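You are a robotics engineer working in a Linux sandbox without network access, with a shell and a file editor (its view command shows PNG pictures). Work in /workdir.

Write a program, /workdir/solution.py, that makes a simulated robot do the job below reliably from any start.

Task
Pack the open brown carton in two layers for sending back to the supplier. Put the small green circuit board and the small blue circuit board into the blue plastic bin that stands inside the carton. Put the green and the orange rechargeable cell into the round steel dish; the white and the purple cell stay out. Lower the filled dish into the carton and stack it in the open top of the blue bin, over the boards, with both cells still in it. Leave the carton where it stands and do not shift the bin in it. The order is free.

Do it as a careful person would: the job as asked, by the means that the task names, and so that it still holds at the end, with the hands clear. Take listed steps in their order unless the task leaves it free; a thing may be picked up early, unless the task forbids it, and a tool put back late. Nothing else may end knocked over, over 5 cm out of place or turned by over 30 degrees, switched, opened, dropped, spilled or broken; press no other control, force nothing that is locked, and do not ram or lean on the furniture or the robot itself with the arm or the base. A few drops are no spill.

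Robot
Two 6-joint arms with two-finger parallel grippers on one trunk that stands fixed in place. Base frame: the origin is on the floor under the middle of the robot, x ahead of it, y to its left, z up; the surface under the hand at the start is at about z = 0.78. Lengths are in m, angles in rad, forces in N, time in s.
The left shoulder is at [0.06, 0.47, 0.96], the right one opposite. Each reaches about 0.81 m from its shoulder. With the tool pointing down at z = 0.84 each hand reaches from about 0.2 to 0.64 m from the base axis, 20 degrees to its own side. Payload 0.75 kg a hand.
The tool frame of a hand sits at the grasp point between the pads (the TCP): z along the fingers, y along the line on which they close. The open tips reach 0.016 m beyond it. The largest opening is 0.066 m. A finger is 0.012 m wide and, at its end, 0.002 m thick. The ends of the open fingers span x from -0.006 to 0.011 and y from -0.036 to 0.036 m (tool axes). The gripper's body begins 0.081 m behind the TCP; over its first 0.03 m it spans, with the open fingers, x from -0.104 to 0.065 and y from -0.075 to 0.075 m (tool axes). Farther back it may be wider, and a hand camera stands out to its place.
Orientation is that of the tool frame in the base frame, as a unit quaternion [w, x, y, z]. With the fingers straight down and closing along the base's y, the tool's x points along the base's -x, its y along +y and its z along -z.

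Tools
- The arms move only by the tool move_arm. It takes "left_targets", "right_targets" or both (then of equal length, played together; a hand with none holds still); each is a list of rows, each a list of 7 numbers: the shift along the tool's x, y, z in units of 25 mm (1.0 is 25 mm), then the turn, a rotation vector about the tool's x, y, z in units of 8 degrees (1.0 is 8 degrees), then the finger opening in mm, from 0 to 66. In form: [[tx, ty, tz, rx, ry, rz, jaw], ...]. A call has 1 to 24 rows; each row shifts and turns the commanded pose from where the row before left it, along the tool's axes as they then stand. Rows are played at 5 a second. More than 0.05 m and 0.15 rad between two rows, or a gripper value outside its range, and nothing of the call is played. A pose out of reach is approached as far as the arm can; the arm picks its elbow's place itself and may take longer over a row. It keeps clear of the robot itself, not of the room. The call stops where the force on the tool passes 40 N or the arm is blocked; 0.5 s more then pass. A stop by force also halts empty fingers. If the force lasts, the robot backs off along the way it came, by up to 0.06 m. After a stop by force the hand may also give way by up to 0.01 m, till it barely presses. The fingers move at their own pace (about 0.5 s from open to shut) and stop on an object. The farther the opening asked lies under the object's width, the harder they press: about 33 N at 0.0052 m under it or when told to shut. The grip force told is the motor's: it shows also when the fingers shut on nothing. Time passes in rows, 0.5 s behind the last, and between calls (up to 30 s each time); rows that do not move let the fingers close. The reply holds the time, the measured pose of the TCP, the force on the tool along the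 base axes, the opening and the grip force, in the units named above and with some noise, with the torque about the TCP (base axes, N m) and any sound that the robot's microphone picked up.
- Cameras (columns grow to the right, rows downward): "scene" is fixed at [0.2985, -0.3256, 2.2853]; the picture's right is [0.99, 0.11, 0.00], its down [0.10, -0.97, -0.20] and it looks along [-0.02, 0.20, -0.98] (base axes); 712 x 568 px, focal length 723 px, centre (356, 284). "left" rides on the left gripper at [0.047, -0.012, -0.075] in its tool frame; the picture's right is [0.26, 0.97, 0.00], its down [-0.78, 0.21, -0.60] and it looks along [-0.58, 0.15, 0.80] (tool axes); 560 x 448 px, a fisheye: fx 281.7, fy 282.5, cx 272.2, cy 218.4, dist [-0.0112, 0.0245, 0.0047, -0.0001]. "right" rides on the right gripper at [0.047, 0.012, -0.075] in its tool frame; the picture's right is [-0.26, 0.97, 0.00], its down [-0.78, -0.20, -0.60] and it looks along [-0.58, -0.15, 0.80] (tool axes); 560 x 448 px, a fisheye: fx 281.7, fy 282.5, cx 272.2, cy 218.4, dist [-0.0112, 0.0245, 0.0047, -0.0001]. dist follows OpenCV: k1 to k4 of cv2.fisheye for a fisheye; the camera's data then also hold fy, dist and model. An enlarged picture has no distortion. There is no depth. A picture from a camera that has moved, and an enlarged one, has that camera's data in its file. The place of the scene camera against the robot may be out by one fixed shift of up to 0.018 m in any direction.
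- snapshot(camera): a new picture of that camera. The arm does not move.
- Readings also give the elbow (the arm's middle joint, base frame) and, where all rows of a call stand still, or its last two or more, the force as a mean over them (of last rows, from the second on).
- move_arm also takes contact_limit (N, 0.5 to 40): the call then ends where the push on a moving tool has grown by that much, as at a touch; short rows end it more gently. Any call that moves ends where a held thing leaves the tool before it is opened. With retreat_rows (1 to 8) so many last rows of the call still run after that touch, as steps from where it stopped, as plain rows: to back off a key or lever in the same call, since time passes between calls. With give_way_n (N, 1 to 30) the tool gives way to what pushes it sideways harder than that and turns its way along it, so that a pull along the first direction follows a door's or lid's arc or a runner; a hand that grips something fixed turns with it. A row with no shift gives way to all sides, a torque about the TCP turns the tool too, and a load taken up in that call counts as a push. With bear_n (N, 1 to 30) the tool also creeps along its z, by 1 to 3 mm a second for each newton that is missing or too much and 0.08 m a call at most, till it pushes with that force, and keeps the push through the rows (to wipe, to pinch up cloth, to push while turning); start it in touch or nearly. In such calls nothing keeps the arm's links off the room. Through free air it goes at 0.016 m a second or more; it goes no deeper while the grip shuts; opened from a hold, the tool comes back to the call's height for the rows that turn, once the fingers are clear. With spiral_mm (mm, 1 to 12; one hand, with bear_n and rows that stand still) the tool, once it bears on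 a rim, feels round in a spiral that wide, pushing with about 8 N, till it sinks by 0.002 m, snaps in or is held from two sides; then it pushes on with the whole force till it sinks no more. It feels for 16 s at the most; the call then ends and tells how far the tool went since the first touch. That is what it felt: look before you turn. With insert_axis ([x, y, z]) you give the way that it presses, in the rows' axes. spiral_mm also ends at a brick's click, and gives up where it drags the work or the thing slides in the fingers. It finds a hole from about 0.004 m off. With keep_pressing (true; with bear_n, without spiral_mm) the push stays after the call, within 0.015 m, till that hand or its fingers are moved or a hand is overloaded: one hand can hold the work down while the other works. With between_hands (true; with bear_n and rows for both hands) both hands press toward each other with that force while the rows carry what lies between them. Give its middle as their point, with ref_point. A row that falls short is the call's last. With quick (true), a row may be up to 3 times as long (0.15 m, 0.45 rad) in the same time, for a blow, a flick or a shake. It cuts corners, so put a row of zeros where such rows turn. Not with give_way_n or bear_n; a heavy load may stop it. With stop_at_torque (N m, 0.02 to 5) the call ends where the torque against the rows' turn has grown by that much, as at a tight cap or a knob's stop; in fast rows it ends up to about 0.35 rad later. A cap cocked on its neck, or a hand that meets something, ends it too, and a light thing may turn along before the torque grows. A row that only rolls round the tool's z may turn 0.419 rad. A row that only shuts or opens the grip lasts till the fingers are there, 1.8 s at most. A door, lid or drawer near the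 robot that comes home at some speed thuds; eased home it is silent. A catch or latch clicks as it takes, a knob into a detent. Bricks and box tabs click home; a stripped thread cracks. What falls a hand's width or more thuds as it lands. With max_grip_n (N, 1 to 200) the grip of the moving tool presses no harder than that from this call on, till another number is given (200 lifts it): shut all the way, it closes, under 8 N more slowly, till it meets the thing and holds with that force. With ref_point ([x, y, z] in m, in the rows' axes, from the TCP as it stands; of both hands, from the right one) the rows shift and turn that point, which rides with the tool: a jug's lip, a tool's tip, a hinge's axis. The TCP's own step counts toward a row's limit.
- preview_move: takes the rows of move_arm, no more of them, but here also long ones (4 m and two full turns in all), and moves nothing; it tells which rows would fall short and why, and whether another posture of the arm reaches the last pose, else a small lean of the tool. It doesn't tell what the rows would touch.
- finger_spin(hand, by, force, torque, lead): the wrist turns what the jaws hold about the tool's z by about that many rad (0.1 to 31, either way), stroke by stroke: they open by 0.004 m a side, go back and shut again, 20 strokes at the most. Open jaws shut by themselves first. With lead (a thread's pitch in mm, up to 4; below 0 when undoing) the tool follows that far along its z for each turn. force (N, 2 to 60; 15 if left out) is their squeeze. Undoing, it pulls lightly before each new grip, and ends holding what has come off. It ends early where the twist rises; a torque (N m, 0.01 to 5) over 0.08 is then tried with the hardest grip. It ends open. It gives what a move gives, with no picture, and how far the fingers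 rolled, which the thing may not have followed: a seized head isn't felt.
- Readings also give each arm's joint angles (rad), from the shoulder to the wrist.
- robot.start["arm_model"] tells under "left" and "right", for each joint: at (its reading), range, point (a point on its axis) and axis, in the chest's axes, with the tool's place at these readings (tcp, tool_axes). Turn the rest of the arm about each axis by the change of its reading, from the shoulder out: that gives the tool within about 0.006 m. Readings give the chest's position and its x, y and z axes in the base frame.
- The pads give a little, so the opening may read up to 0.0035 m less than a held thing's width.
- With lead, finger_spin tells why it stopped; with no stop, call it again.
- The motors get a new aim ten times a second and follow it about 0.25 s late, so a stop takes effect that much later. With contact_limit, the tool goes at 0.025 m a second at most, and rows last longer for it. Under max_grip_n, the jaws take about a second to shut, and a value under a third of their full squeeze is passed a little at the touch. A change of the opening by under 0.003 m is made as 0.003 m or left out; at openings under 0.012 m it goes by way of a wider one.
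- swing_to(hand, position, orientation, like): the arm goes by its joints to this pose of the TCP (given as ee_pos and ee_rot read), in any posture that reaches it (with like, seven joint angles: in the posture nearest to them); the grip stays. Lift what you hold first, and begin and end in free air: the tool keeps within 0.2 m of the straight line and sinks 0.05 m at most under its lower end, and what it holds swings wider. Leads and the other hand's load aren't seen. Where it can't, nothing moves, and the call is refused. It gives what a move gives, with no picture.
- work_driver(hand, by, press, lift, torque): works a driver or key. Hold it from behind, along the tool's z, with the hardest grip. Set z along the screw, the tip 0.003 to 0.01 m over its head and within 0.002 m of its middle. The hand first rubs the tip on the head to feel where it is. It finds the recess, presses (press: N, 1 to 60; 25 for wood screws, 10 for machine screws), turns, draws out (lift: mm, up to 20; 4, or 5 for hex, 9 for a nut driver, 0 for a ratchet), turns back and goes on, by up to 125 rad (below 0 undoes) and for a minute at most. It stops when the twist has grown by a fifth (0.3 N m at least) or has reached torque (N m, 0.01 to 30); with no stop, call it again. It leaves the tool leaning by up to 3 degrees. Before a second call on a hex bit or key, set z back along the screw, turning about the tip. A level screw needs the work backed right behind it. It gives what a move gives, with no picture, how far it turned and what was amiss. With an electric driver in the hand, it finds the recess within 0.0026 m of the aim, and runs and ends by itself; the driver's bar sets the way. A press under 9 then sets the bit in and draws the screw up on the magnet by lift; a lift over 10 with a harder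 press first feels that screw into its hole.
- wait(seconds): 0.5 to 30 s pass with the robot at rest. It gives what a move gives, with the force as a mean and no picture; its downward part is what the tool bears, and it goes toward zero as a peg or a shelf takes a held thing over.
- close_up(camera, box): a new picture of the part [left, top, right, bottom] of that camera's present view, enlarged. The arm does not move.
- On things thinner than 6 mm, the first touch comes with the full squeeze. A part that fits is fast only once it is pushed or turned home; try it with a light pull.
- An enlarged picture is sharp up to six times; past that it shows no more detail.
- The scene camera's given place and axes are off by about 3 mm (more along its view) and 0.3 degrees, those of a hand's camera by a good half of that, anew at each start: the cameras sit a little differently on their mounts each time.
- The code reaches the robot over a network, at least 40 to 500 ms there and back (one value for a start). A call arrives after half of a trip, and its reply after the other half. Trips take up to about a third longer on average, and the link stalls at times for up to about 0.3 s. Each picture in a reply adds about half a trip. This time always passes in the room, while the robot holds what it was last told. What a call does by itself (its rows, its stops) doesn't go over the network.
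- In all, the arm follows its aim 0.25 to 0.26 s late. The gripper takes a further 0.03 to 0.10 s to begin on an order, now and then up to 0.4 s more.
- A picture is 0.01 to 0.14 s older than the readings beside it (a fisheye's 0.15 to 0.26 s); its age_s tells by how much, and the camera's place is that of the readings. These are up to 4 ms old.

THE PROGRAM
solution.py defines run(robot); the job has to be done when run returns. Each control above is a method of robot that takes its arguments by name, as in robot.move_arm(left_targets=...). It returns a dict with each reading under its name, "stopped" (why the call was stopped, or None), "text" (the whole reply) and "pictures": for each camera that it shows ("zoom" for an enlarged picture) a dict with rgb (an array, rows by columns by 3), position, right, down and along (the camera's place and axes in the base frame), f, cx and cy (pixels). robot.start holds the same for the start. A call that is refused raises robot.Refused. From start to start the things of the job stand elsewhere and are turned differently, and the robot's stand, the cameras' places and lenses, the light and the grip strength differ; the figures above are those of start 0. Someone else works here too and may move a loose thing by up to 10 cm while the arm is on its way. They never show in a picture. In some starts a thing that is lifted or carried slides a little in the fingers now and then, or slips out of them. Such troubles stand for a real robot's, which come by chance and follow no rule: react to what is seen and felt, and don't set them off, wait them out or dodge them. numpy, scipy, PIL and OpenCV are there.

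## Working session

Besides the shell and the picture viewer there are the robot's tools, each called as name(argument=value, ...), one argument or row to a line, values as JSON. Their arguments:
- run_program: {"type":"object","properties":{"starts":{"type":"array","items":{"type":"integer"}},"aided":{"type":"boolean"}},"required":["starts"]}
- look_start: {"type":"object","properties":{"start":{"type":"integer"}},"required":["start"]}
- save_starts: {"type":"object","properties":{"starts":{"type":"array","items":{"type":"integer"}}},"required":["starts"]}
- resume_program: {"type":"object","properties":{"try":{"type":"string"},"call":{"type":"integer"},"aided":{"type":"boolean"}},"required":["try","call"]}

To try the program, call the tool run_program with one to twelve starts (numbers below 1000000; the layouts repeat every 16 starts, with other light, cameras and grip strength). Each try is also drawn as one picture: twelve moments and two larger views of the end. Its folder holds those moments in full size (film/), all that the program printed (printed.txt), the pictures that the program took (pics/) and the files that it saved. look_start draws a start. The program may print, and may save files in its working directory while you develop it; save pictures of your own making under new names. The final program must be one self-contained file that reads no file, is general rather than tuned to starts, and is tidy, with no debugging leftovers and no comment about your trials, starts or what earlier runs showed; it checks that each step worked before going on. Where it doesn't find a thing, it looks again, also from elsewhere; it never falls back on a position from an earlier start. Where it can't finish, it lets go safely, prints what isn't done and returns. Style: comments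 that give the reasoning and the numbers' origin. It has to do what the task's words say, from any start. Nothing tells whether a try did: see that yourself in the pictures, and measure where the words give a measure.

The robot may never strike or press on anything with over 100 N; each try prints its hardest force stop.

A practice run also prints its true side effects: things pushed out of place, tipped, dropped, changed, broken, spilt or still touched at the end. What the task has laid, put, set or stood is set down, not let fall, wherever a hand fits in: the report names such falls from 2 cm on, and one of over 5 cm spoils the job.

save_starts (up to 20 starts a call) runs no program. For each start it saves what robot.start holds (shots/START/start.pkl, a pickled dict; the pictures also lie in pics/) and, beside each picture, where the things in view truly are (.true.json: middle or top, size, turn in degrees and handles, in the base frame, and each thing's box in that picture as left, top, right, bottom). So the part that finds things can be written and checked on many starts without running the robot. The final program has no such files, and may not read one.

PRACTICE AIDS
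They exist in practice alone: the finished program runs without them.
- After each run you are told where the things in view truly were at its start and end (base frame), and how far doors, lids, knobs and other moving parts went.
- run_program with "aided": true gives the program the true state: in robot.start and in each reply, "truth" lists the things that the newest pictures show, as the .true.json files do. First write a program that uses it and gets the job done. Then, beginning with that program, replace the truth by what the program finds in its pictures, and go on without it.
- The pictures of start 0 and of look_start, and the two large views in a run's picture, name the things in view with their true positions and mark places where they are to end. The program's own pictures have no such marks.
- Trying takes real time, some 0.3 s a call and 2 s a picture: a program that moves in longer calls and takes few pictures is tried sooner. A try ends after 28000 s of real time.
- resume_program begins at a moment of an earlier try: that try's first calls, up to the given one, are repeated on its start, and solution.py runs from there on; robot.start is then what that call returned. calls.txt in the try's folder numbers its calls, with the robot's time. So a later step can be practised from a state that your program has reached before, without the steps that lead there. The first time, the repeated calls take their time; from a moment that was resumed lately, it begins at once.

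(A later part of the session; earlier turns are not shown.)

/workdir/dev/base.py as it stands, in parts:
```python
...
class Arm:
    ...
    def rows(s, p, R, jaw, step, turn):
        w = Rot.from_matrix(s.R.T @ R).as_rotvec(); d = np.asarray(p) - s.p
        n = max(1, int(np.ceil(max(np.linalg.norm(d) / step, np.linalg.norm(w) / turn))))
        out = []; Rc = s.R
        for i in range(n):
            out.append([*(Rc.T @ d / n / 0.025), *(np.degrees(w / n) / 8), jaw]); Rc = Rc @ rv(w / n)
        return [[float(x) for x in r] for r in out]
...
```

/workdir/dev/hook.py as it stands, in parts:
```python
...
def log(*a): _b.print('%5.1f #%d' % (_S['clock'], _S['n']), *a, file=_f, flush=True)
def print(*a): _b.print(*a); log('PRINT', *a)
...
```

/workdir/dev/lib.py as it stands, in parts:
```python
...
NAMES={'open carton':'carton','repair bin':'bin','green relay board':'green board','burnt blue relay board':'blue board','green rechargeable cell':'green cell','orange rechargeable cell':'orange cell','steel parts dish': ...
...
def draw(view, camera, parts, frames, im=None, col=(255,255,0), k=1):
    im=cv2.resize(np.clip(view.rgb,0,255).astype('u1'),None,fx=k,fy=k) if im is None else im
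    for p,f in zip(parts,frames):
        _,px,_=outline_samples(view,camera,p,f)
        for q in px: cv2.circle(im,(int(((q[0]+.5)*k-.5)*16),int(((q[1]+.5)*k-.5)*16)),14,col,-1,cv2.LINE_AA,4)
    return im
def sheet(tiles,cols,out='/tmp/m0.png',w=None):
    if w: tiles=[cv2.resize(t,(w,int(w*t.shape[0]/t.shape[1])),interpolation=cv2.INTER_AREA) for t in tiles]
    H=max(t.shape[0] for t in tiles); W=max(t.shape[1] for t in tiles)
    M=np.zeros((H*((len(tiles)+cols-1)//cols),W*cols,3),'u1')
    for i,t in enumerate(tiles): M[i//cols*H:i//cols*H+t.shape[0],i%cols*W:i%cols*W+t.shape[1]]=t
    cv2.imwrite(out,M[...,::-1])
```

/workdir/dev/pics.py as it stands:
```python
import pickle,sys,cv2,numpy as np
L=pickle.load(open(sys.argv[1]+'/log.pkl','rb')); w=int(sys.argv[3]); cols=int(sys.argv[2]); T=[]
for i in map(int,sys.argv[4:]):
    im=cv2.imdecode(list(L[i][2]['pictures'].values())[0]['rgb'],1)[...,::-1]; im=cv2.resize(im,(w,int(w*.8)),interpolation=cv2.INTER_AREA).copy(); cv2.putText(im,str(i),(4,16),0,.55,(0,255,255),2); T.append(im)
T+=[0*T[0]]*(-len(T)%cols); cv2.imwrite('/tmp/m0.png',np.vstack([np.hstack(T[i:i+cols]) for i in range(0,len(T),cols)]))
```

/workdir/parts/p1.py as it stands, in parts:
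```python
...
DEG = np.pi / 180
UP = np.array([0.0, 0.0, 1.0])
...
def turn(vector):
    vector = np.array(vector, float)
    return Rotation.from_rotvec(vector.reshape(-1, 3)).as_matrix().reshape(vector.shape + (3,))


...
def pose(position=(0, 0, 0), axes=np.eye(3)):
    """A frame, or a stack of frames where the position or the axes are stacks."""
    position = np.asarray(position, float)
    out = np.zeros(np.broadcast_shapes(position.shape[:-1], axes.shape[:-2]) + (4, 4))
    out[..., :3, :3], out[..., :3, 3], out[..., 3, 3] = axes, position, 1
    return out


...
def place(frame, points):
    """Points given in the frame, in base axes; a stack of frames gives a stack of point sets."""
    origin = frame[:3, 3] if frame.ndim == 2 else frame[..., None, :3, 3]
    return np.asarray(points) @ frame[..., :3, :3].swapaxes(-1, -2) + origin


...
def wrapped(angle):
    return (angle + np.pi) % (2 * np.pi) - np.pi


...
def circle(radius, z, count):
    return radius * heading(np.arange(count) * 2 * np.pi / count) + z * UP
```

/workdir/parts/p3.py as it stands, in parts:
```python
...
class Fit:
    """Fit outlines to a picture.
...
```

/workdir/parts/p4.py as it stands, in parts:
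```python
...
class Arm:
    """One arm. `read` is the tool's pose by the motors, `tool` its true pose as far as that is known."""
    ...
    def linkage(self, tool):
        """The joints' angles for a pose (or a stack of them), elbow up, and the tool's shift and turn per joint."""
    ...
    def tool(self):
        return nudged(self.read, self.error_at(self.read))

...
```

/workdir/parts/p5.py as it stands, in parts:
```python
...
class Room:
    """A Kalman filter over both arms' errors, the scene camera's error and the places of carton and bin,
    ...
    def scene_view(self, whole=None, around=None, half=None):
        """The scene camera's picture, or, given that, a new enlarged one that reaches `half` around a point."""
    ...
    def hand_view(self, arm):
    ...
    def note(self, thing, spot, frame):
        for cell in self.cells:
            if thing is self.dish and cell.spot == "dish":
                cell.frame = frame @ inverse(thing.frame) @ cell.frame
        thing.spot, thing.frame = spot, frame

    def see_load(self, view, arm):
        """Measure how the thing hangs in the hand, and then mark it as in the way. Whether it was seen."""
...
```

```bash
cd /workdir; cat > dev/j1.py <<'E'
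exec(open('/workdir/dev/lib.py').read())
def track(run,side):
    L=pickle.load(open(run+'/log.pkl','rb'))
    class F: start=L[0][2]
    arm=Arm(F,side,np.zeros(12)); cmd=arm.read.copy(); out=[]
    for i,(n,k,r) in enumerate(L):
        if n!='move_arm' or side+'_targets' not in k: continue
        cs=[cmd]
        for row in k[side+'_targets']: cmd=cmd@pose(np.array(row[:3])*.025,turn(np.array(row[3:6])*8*DEG)); cs.append(cmd)
        arm.note(r); out.append((i,arm.linkage(np.array(cs))[0],arm.linkage(arm.read)[0],cmd,arm.read,r))
        if r['stopped']: cmd=arm.read.copy()
    return out,arm
if __name__=='__main__':
    np.set_printoptions(precision=2,suppress=True,linewidth=200)
    out,_=track(sys.argv[1],sys.argv[2]); prev=None
    for i,qc,q,cmd,read,r in out:
        if prev is not None and int(sys.argv[3])<=i<=int(sys.argv[4]):
            print(i,len(qc)-1,'q',q[1:3],'dcmd',(qc[-1]-qc[0])[[0,1,2,4]]/DEG,'last',(qc[-1]-qc[max(0,len(qc)-3)])[[1,2]]/DEG,'dq',(q-prev)[[0,1,2,4]]/DEG,'cmd-q',wrapped(qc[-1]-q)[[0,1,2,4]]/DEG,'z %.0f'%(read[2,3]*1000))
        prev=q
E
python dev/j1.py runs/013_start0 left 38 56;python dev/j1.py runs/013_start0 left 82 99; python dev/j1.py runs/013_start0 left 126 147
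```

```text
38 8 q [-1.27  2.1 ] dcmd [-0.12 -5.96 -2.1   6.52] last [-0.69 -0.22] dq [ 0.11 -3.99 -1.18  5.72] cmd-q [-0.09 -1.06 -0.47  0.38] z 830
40 24 q [-0.99  0.99] dcmd [-34.45  17.62 -62.82  38.83] last [ 5.82 -9.48] dq [-34.43  16.22 -63.61  39.57] cmd-q [-0.11  0.35  0.32 -0.36] z 1019
41 5 q [-0.72  0.52] dcmd [ -4.47  15.87 -27.8    9.04] last [ 4.94 -8.95] dq [ -4.32  15.57 -27.15   8.82] cmd-q [-0.26  0.65 -0.33 -0.13] z 1027
43 5 q [-0.72  0.65] dcmd [ 0.56 -3.    8.18 -6.19] last [-0.17  1.24] dq [ 0.22 -0.33  7.36 -5.92] cmd-q [ 0.08 -2.02  0.49 -0.4 ] z 992
44 2 q [-0.72  0.7 ] dcmd [-0.19 -0.06  3.01 -2.91] last [-0.06  3.01] dq [-0.02 -0.13  2.87 -2.86] cmd-q [-0.09 -1.95  0.63 -0.46] z 978
45 24 q [-1.84  1.82] dcmd [ 43.51 -62.88  64.27   8.08] last [-3.28  1.72] dq [ 43.95 -63.97  64.44   7.6 ] cmd-q [-0.53 -0.86  0.45  0.02] z 1062
46 10 q [-1.85  1.79] dcmd [44.18  0.31 -3.29  4.  ] last [ 1.07 -1.1 ] dq [45.22 -0.75 -1.99  4.19] cmd-q [-1.57  0.2  -0.86 -0.17] z 1074
52 24 q [-1.15  1.21] dcmd [-81.71  41.09 -33.18 -14.31] last [ 6.42 -7.9 ] dq [-82.91  40.56 -33.31 -14.94] cmd-q [-0.37  0.73 -0.72  0.46] z 1026
53 7 q [-0.72  0.57] dcmd [ -5.79  24.61 -36.83   9.84] last [ 5.29 -8.77] dq [ -6.08  24.5  -36.51   9.5 ] cmd-q [-0.08  0.84 -1.04  0.8 ] z 1013
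55 5 q [-0.72  0.67] dcmd [-0.3  -3.23  7.35 -6.01] last [-0.15  1.21] dq [-0.27 -0.21  5.46 -4.55] cmd-q [-0.11 -2.17  0.84 -0.66] z 986
56 2 q [-0.72  0.72] dcmd [ 0.03 -0.09  3.18 -3.03] last [-0.09  3.18] dq [-0.02 -0.09  3.15 -3.15] cmd-q [-0.06 -2.17  0.88 -0.54] z 971
82 24 q [-1.04  1.08] dcmd [-37.21  16.19 -59.38  34.41] last [ 5.57 -8.88] dq [-37.44  14.29 -59.43  34.59] cmd-q [ 0.11  0.8  -0.49  0.11] z 1017
83 5 q [-0.8   0.68] dcmd [ -4.77  14.39 -24.61   7.41] last [ 4.26 -7.54] dq [ -4.52  13.86 -23.04   6.2 ] cmd-q [-0.14  1.33 -2.07  1.33] z 1022
85 5 q [-0.79  0.73] dcmd [ 0.2  -2.1   5.84 -4.69] last [-0.13  1.18] dq [-0.01  0.21  3.16 -2.76] cmd-q [ 0.07 -0.99  0.61 -0.6 ] z 1003
86 5 q [-0.79  0.82] dcmd [ 0.4  -0.89  5.62 -5.64] last [0.01 0.94] dq [ 0.15  0.03  5.36 -5.39] cmd-q [ 0.32 -1.9   0.86 -0.86] z 975
87 5 q [-0.81  0.89] dcmd [ 0.45  0.1   3.74 -4.08] last [0.47 0.79] dq [ 0.62 -0.88  3.88 -4.29] cmd-q [ 0.15 -0.92  0.72 -0.64] z 964
88 5 q [-0.8   0.94] dcmd [ 0.19  1.12  2.89 -3.58] last [0.15 0.69] dq [ 0.18  0.2   2.76 -3.29] cmd-q [ 0.17  0.01  0.85 -0.93] z 948
89 5 q [-0.79  0.98] dcmd [ 0.19  1.16  2.72 -3.6 ] last [0.22 0.6 ] dq [ 0.18  0.93  2.12 -3.35] cmd-q [ 0.18  0.24  1.46 -1.18] z 930
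91 5 q [-0.78  1.02] dcmd [-0.35  0.9   1.9  -2.38] last [0.24 0.45] dq [ 0.02  0.51  2.72 -2.79] cmd-q [-0.2   0.64  0.64 -0.76] z 911
92 5 q [-0.75  1.05] dcmd [-0.28  1.46  1.7  -2.43] last [0.3  0.43] dq [-0.45  1.65  1.33 -2.45] cmd-q [-0.03  0.45  1.01 -0.74] z 889
93 5 q [-0.73  1.08] dcmd [ 0.3   1.33  1.51 -2.83] last [0.35 0.35] dq [ 0.02  1.19  1.76 -2.95] cmd-q [ 0.25  0.59  0.75 -0.63] z 869
94 4 q [-0.71  1.1 ] dcmd [ 0.15  1.11  0.95 -1.98] last [0.38 0.3 ] dq [ 0.24  1.    1.14 -2.18] cmd-q [ 0.16  0.7   0.56 -0.43] z 855
95 2 q [-0.71  1.1 ] dcmd [-0.3  -0.67 -0.77  0.38] last [-0.67 -0.77] dq [-0.   -0.01 -0.09  0.26] cmd-q [-0.14  0.04 -0.13 -0.3 ] z 855
96 2 q [-0.71  1.09] dcmd [-0.09 -0.58 -0.48  0.13] last [-0.58 -0.48] dq [-0.07 -0.12 -0.59  0.51] cmd-q [-0.16 -0.42 -0.01 -0.68] z 859
98 4 q [-0.7   1.11] dcmd [-0.04  2.32  1.3  -1.77] last [0.37 0.21] dq [-0.11  0.94  1.05 -2.14] cmd-q [-0.1   0.96  0.24 -0.31] z 846
99 4 q [-0.68  1.11] dcmd [ 0.04  1.26  0.55 -1.62] last [0.39 0.17] dq [ 0.02  1.24  0.34 -1.41] cmd-q [-0.08  0.98  0.44 -0.51] z 833
126 24 q [-0.89  0.81] dcmd [-10.21  18.54 -32.41  12.44] last [ 2.01 -3.65] dq [-10.23  18.33 -31.97  11.97] cmd-q [-0.6   0.9  -0.69  0.4 ] z 1024
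127 8 q [-0.74  0.53] dcmd [ -2.3    8.78 -16.29   7.18] last [ 1.51 -2.85] dq [ -2.43   8.78 -16.11   7.  ] cmd-q [-0.47  0.9  -0.87  0.58] z 1031
129 5 q [-0.71  0.54] dcmd [ 0.29  1.4   2.07 -0.71] last [0.38 0.27] dq [-0.06  1.71  0.88  0.04] cmd-q [-0.12  0.59  0.32 -0.17] z 1010
130 5 q [-0.67  0.56] dcmd [ 0.25  1.73  0.99 -0.77] last [0.45 0.13] dq [ 0.01  1.8   0.88 -0.84] cmd-q [ 0.12  0.52  0.42 -0.09] z 988
131 5 q [-0.65  0.57] dcmd [ 0.32  1.99  0.38 -0.06] last [0.52 0.02] dq [ 0.42  1.59  0.95 -0.5 ] cmd-q [ 0.02  0.92 -0.15  0.34] z 968
132 5 q [-0.61  0.56] dcmd [ 0.09  2.21 -0.95  0.57] last [ 0.57 -0.08] dq [ 0.07  2.07 -0.62  0.52] cmd-q [ 0.05  1.06 -0.48  0.4 ] z 952
133 4 q [-0.56  0.54] dcmd [-0.02  1.98 -0.54  0.3 ] last [ 0.62 -0.17] dq [ 0.04  2.61 -1.05  0.71] cmd-q [-0.    0.43  0.02 -0.01] z 932
134 4 q [-0.53  0.54] dcmd [ 0.07  1.99 -0.77  0.19] last [ 0.68 -0.28] dq [-0.01  1.78 -0.44 -0.09] cmd-q [ 0.07  0.64 -0.3   0.27] z 918
136 5 q [-0.51  0.57] dcmd [ 0.1   1.2   2.84 -2.61] last [0.23 0.5 ] dq [ 0.08  1.19  2.   -2.38] cmd-q [0.08 0.66 0.54 0.04] z 896
137 4 q [-0.49  0.59] dcmd [-0.24  0.8   1.44 -1.67] last [0.28 0.4 ] dq [-0.02  1.05  1.26 -1.47] cmd-q [-0.14  0.4   0.72 -0.15] z 879
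138 4 q [-0.48  0.62] dcmd [ 0.02  0.95  1.16 -1.7 ] last [0.33 0.31] dq [ 0.    0.84  1.28 -1.54] cmd-q [-0.12  0.52  0.61 -0.3 ] z 864
139 4 q [-0.45  0.63] dcmd [ 0.02  1.1   0.71 -1.54] last [0.37 0.22] dq [-0.01  1.48  0.66 -1.51] cmd-q [-0.09  0.13  0.65 -0.34] z 847
140 2 q [-0.45  0.62] dcmd [ 0.   -1.4   0.01 -0.06] last [-1.4   0.01] dq [ 0.01  0.03 -0.43  0.18] cmd-q [-0.1  -1.3   1.1  -0.57] z 848
141 2 q [-0.45  0.64] dcmd [-0.04 -0.99  0.44 -0.23] last [-0.99  0.44] dq [-0.02 -0.06  0.92 -0.38] cmd-q [-0.11 -2.23  0.62 -0.42] z 845
142 3 q [-0.46  0.62] dcmd [ 0.1  -0.94 -0.77  0.19] last [-0.46 -0.24] dq [ 0.13 -0.34 -1.12  0.44] cmd-q [-0.14 -2.83  0.97 -0.68] z 853
144 4 q [-0.46  0.67] dcmd [-0.09  1.85  1.94 -2.42] last [0.43 0.56] dq [-0.03 -0.15  2.91 -3.16] cmd-q [-0.2  -0.83  0.01  0.07] z 840
145 3 q [-0.46  0.68] dcmd [-0.12  0.86  0.93 -1.09] last [0.19 1.32] dq [-0.07  0.1   0.68 -0.92] cmd-q [-0.26 -0.07  0.25 -0.11] z 835
146 2 q [-0.46  0.67] dcmd [-0.06  0.74 -0.78  0.09] last [ 0.74 -0.78] dq [-0.13  0.14 -0.41 -0.03] cmd-q [-0.18  0.54 -0.12  0.01] z 836
147 2 q [-0.45  0.64] dcmd [ 0.   -0.02 -0.98  0.99] last [-0.02 -0.98] dq [-0.06  0.38 -1.63  1.26] cmd-q [-0.12  0.14  0.54 -0.26] z 840
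```

```bash
cd /workdir; cat > dev/j2.py <<'E'
exec(open('/workdir/dev/j1.py').read().rsplit("if __name__",1)[0])
import matplotlib; matplotlib.use('Agg'); import matplotlib.pyplot as plt
fig,ax=plt.subplots(len(sys.argv)-1,6,figsize=(20,5*(len(sys.argv)-1)),squeeze=False)
for a,spec in zip(ax,sys.argv[1:]):
    run,side=spec.split(':'); out,arm=track('runs/'+run,side); prev=None
    for i,qc,q,cmd,read,r in out:
        if r['stopped']: break
        if prev is not None:
            dq=wrapped(q-prev)/DEG; off=wrapped(qc[-1]-q)/DEG; reach=np.linalg.norm((read[:3,3]-.15*read[:3,2]-arm.shoulder)[:2]); last=wrapped(qc[-1]-qc[max(0,len(qc)-4)])/DEG
            for j in range(6):
                moved=abs(dq[j])>.25 and dq[j]*last[j]>0
                a[j].plot(reach,off[j],'o' if moved else 'x',color=('r' if dq[j]>0 else 'b') if moved else '0.6',ms=7 if len(qc)>7 else 4)
        prev=q
    for j in range(6): a[j].grid(); a[j].set_title(f'{side} j{j}'); a[j].set_ylim(-3,3)
plt.tight_layout(); plt.savefig('/tmp/m0.png',dpi=80)
E
python dev/j2.py 013_start0:left 013_start0:right
```

```text
Traceback (most recent call last):
  File "/workdir/dev/j2.py", line 2, in <module>
    import matplotlib; matplotlib.use('Agg'); import matplotlib.pyplot as plt
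    ^^^^^^^^^^^^^^^^^
ModuleNotFoundError: No module named 'matplotlib'
```

View /tmp/m0.png

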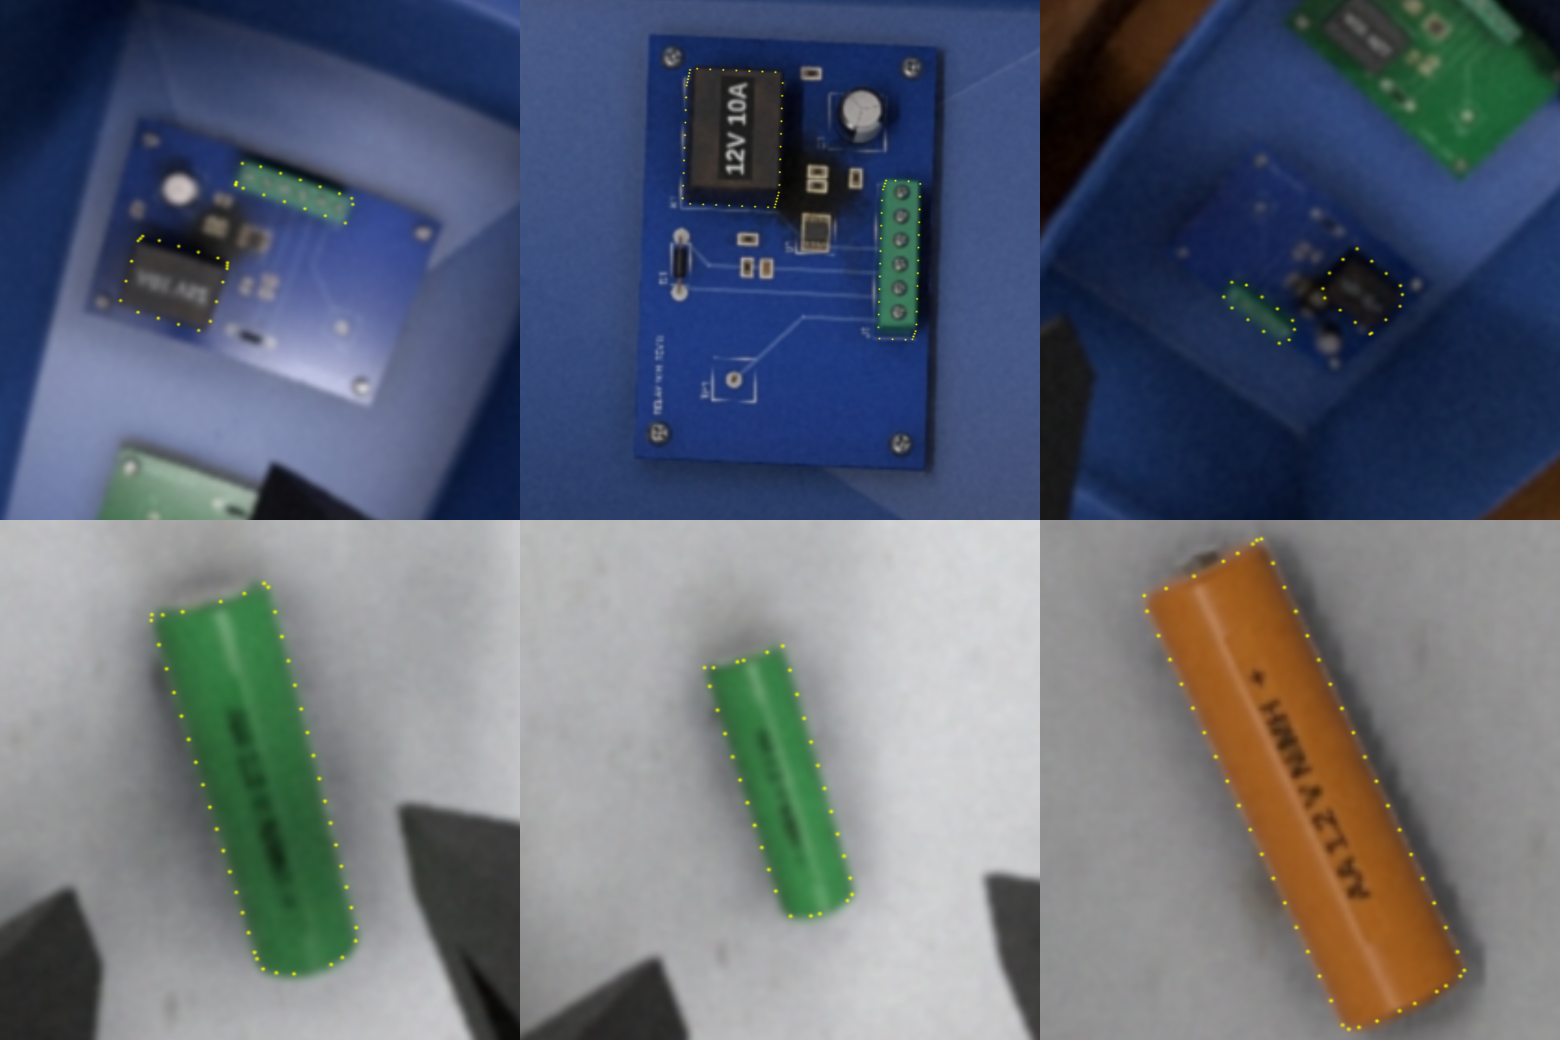

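```bash
cd /workdir; cat > dev/j2.py <<'E'
exec(open('/workdir/dev/j1.py').read().rsplit("if __name__",1)[0])
W,H=270,420; rows=[]
for spec in sys.argv[1:]:
    run,side=spec.split(':'); out,arm=track('runs/'+run,side); prev=None; P=[np.full((H,W,3),255,'u1') for _ in range(6)]
    for j,p in enumerate(P):
        for v in range(-3,4): cv2.line(p,(0,int(H/2-v*65)),(W,int(H/2-v*65)),(200,200,200) if v else (0,0,0)); cv2.putText(p,str(v),(2,int(H/2-v*65)),0,.4,(0,0,0))
        for x in (.2,.3,.4,.5): cv2.putText(p,str(x),(int((x-.12)*550),H-4),0,.4,(0,0,0))
        cv2.putText(p,f'{side} j{j}',(90,14),0,.5,(0,0,0)); p[:,-1]=0
    for i,qc,q,cmd,read,r in out:
        if r['stopped']: break
        if prev is not None:
            dq=wrapped(q-prev)/DEG; off=wrapped(qc[-1]-q)/DEG; reach=np.linalg.norm((read[:3,3]-arm.hand*read[:3,2]-arm.shoulder)[:2]); last=wrapped(qc[-1]-qc[max(0,len(qc)-4)])/DEG
            for j in range(6):
                moved=abs(dq[j])>.25 and dq[j]*last[j]>0
                cv2.circle(P[j],(int((reach-.12)*550),int(H/2-off[j]*65)),4 if len(qc)>7 else 2,((0,0,255) if dq[j]>0 else (255,0,0)) if moved else (150,150,150),-1 if moved else 1)
        prev=q
    rows.append(np.hstack(P))
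cv2.imwrite('/tmp/m0.png',np.vstack(rows))
E
python dev/j2.py 013_start0:left 013_start0:right
```

```text
(no output)
```

View /tmp/m0.png

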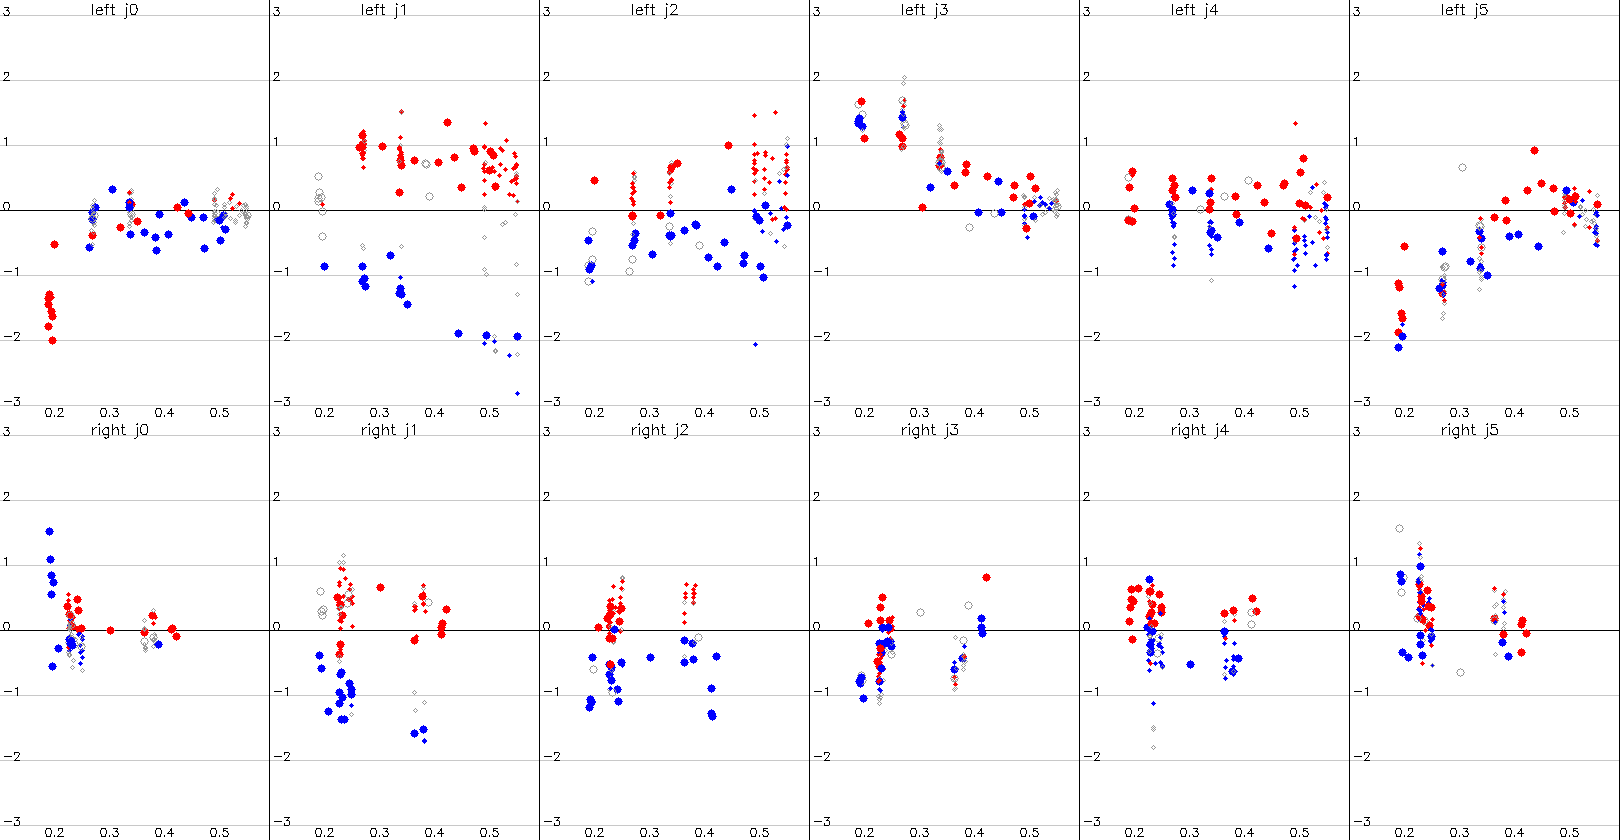

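```bash
cd /workdir; awk '/#31[5-9]|#32[0-9]/' runs/013_start0/log.txt | cut -c1-190 | head -14; python dev/pics.py runs/013_start0 3 560 128 135 143 310 317 $(awk '/look right/{print substr($2,2)}' runs/013_start0/log.txt | awk '$1>317' | head -1)
```

```text
455.9 #315 jaw 0 0.0022
458.1 #317 look right [ 287.1 -385.4  852.2] yaw -168 tilt 19.9 open 2.2 off [ 2.7 -0.3  0.2 -4.6 -0.7 -0.6] []
458.1 #317   load True ['86:0.78'] held [-0.5 50.5 60.7] [ 272.9 -318.7  812.3] yaw 0 tilt 4.2 true [ 276. -317.  829.] yaw -91.0 tilt 2 z [0.805, 0.854]
458.1 #317   boxes False ['10:0.90'] [332.7   0.6   1.2 332.9  -0.8   4.3]
458.1 #317 plan set the dish down [280.2 -46.5 923.4] yaw 133 tilt 17.6 open 13 clear [ 8.7 40.4] strain -0.60
468.8 #320 look right [ 280.7  -47.6 1026.2] yaw 133 tilt 16.7 open 2.2 off [ 2.7 -0.3  0.2 -4.6 -0.7 -0.6] []
468.8 #320   load True ['91:0.77'] held [ 0.6 48.  57.3] [328.   -7.4 984.7] yaw -59 tilt 8.3 true [342.  -2. 997.] yaw -151.0 tilt 5 z [0.967, 1.027]
468.8 #320   boxes False ['32:1.00'] [332.7   0.6   1.2 332.9  -0.8   4.3]
468.8 #320 PRINT Setback: the bin is not where it was
479.2 #324   locate green board bin True ['84:1.00'] [290.1 -14.8 788. ] yaw -85 tilt 0.0 true [297. -14. 799.] yaw -86.0 tilt 0 z [0.788, 0.81]
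479.2 #325   locate blue board bin True ['80:0.91'] [378.1  16.  788. ] yaw 95 tilt 0.1 true [386.  16. 799.] yaw 94.0 tilt 0 z [0.788, 0.81]
479.2 #325 plan set the dish down [282.8 -46.7 921.9] yaw 133 tilt 17.8 open 13 clear [ 7.  39.4] strain -0.58
491.1 #328 look right [ 282.   -48.5 1020. ] yaw 133 tilt 16.6 open 2.2 off [ 2.7 -0.3  0.2 -4.6 -0.7 -0.6] []
491.1 #328   load True ['91:0.76'] held [ 0.  47.6 56.5] [329.   -8.8 978.9] yaw -60 tilt 8.3 true [343.  -3. 991.] yaw -151.0 tilt 5 z [0.96, 1.022]
```

View /tmp/m0.png

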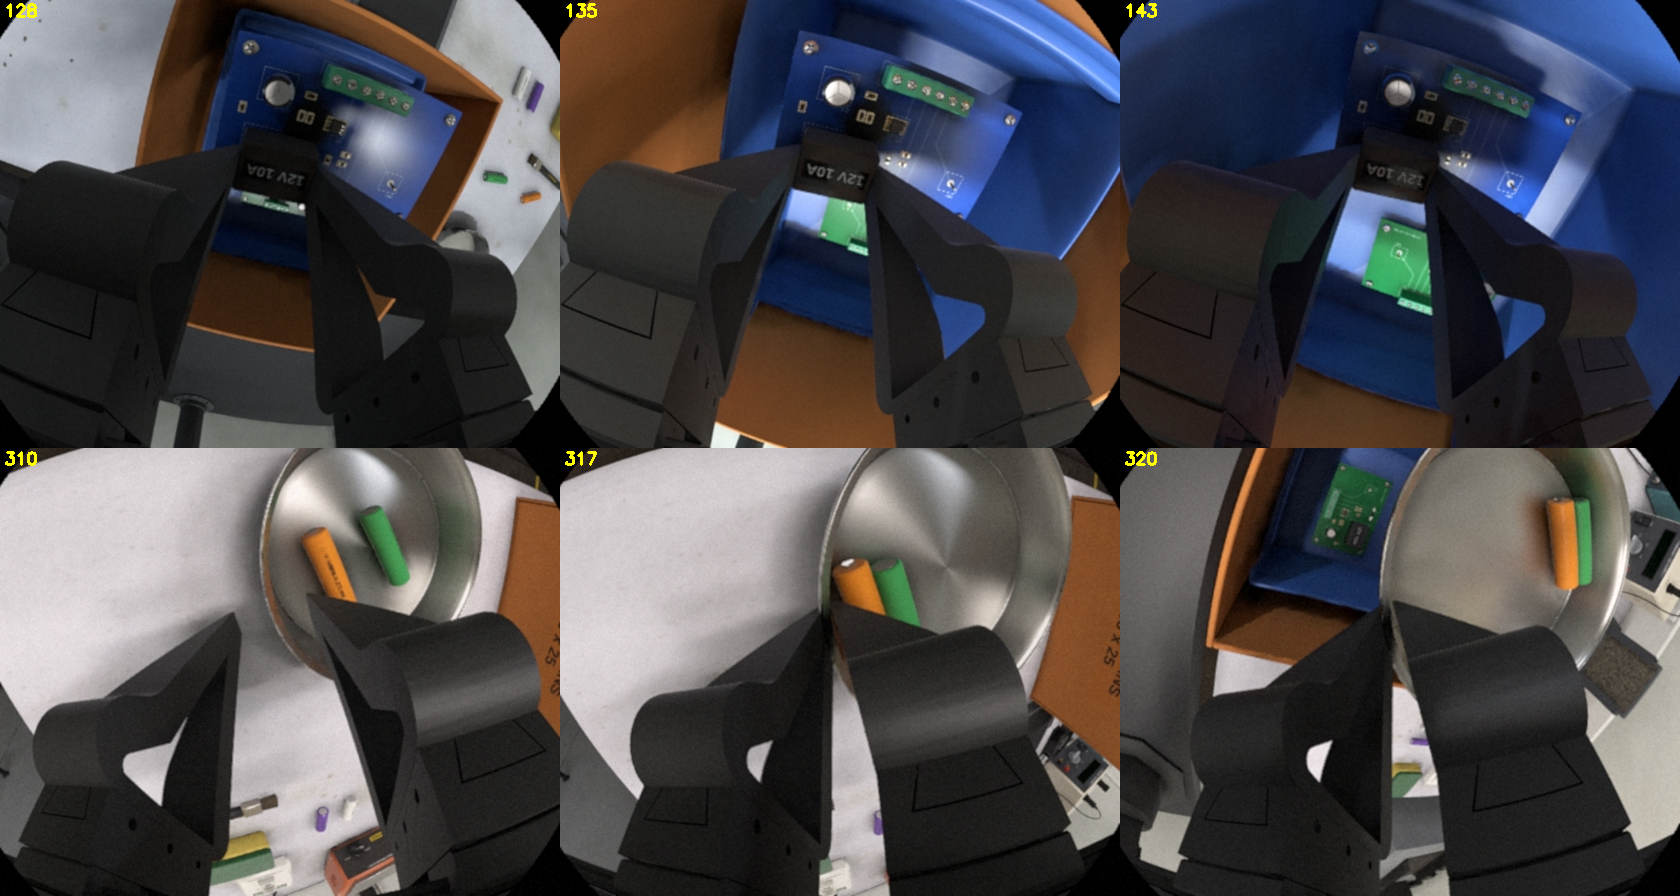

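```bash
cd /workdir; cat > dev/rs.py <<'E'
exec(open('/workdir/dev/lib.py').read())
import copy
class Run:
    """restore the room as it was before picture i of a run"""
    def __init__(s,run):
        run=glob.glob('/workdir/runs/'+run+'*')[0]; s.L=pickle.load(open(run+'/log.pkl','rb')); s.S=pickle.load(open(run+'/states.pkl','rb'))
        s.start=dict(s.L[0][2]); s.start['pictures']={c:s.dec(p) for c,p in s.start['pictures'].items()}; s.room=Room(s)
    def dec(s,p): return dict(p,rgb=cv2.imdecode(p['rgb'],1))
    def snapshot(s,camera): return {'pictures':{camera:s.dec(list(s.L[s.i][2]['pictures'].values())[0])}}
    def truth(s,name):
        for l in s.L[s.i::-1]:
            for t in l[2].get('truth') or []:
                if NAMES.get(t['name'])==name: return t
    def at(s,i):
        s.i=i; room=s.room; st,cov,th,arms=copy.deepcopy(s.S[i]); room.state[:]=st; room.cov=cov
        for t,(sp,f) in zip(room.things,th): t.spot,t.frame=sp,f
        for m,(r,o,mo,lo,h,ll) in zip(room.arms,arms): m.read,m.opening,m.mount,m.held,m.last_look=r,o,mo,h,ll; m.load=None if lo is None else room.things[lo]
        cam=s.L[i][1]['camera']; s.arm=room.arms[cam=='right']
        return room.scene_view() if cam=='scene' else room.hand_view(s.arm)
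_fi=Fit.__init__; fits=[]
def _fi2(s,v,p,*a,**k): _fi(s,v,p,*a,**k); fits.append((s,p,v.blind.copy()))
Fit.__init__=_fi2
def show(v,k=-1,z=2):
    x,p,b=fits[k]; v.blind=b; return draw(v,x.camera,p,x.frames,k=z)
def brief(): return [(x.shown,np.round(x.found,2).tolist()) for x,_,_ in fits]
def tilt(f): return np.arccos(min(1,abs(f[2,2])))/DEG
E
cat > dev/t5.py <<'E'
exec(open('/workdir/dev/rs.py').read())
R=Run('013'); T=[]
for i in (317,320):
    v=R.at(i); fits.clear(); ok=R.room.see_load(v,R.arm); f=R.arm.tool@R.arm.held; t=R.truth('dish'); print(i,ok,brief(),place(f,UP*.021)*1000,tilt(f),t['centre'],t['tilt'])
    T.append(show(v,z=3)[:800,600:])
sheet(T,2,w=900)
E
python dev/t5.py
```

```text
317 True [([53, 33], [0.81, 0.73])] [ 273.9 -317.5  833.3] 4.188788577607318 [0.276, -0.317, 0.829] 2
320 True [([56, 35], [0.77, 0.77])] [ 329.7   -4.9 1005.5] 8.268759889395326 [0.342, -0.002, 0.997] 5
```

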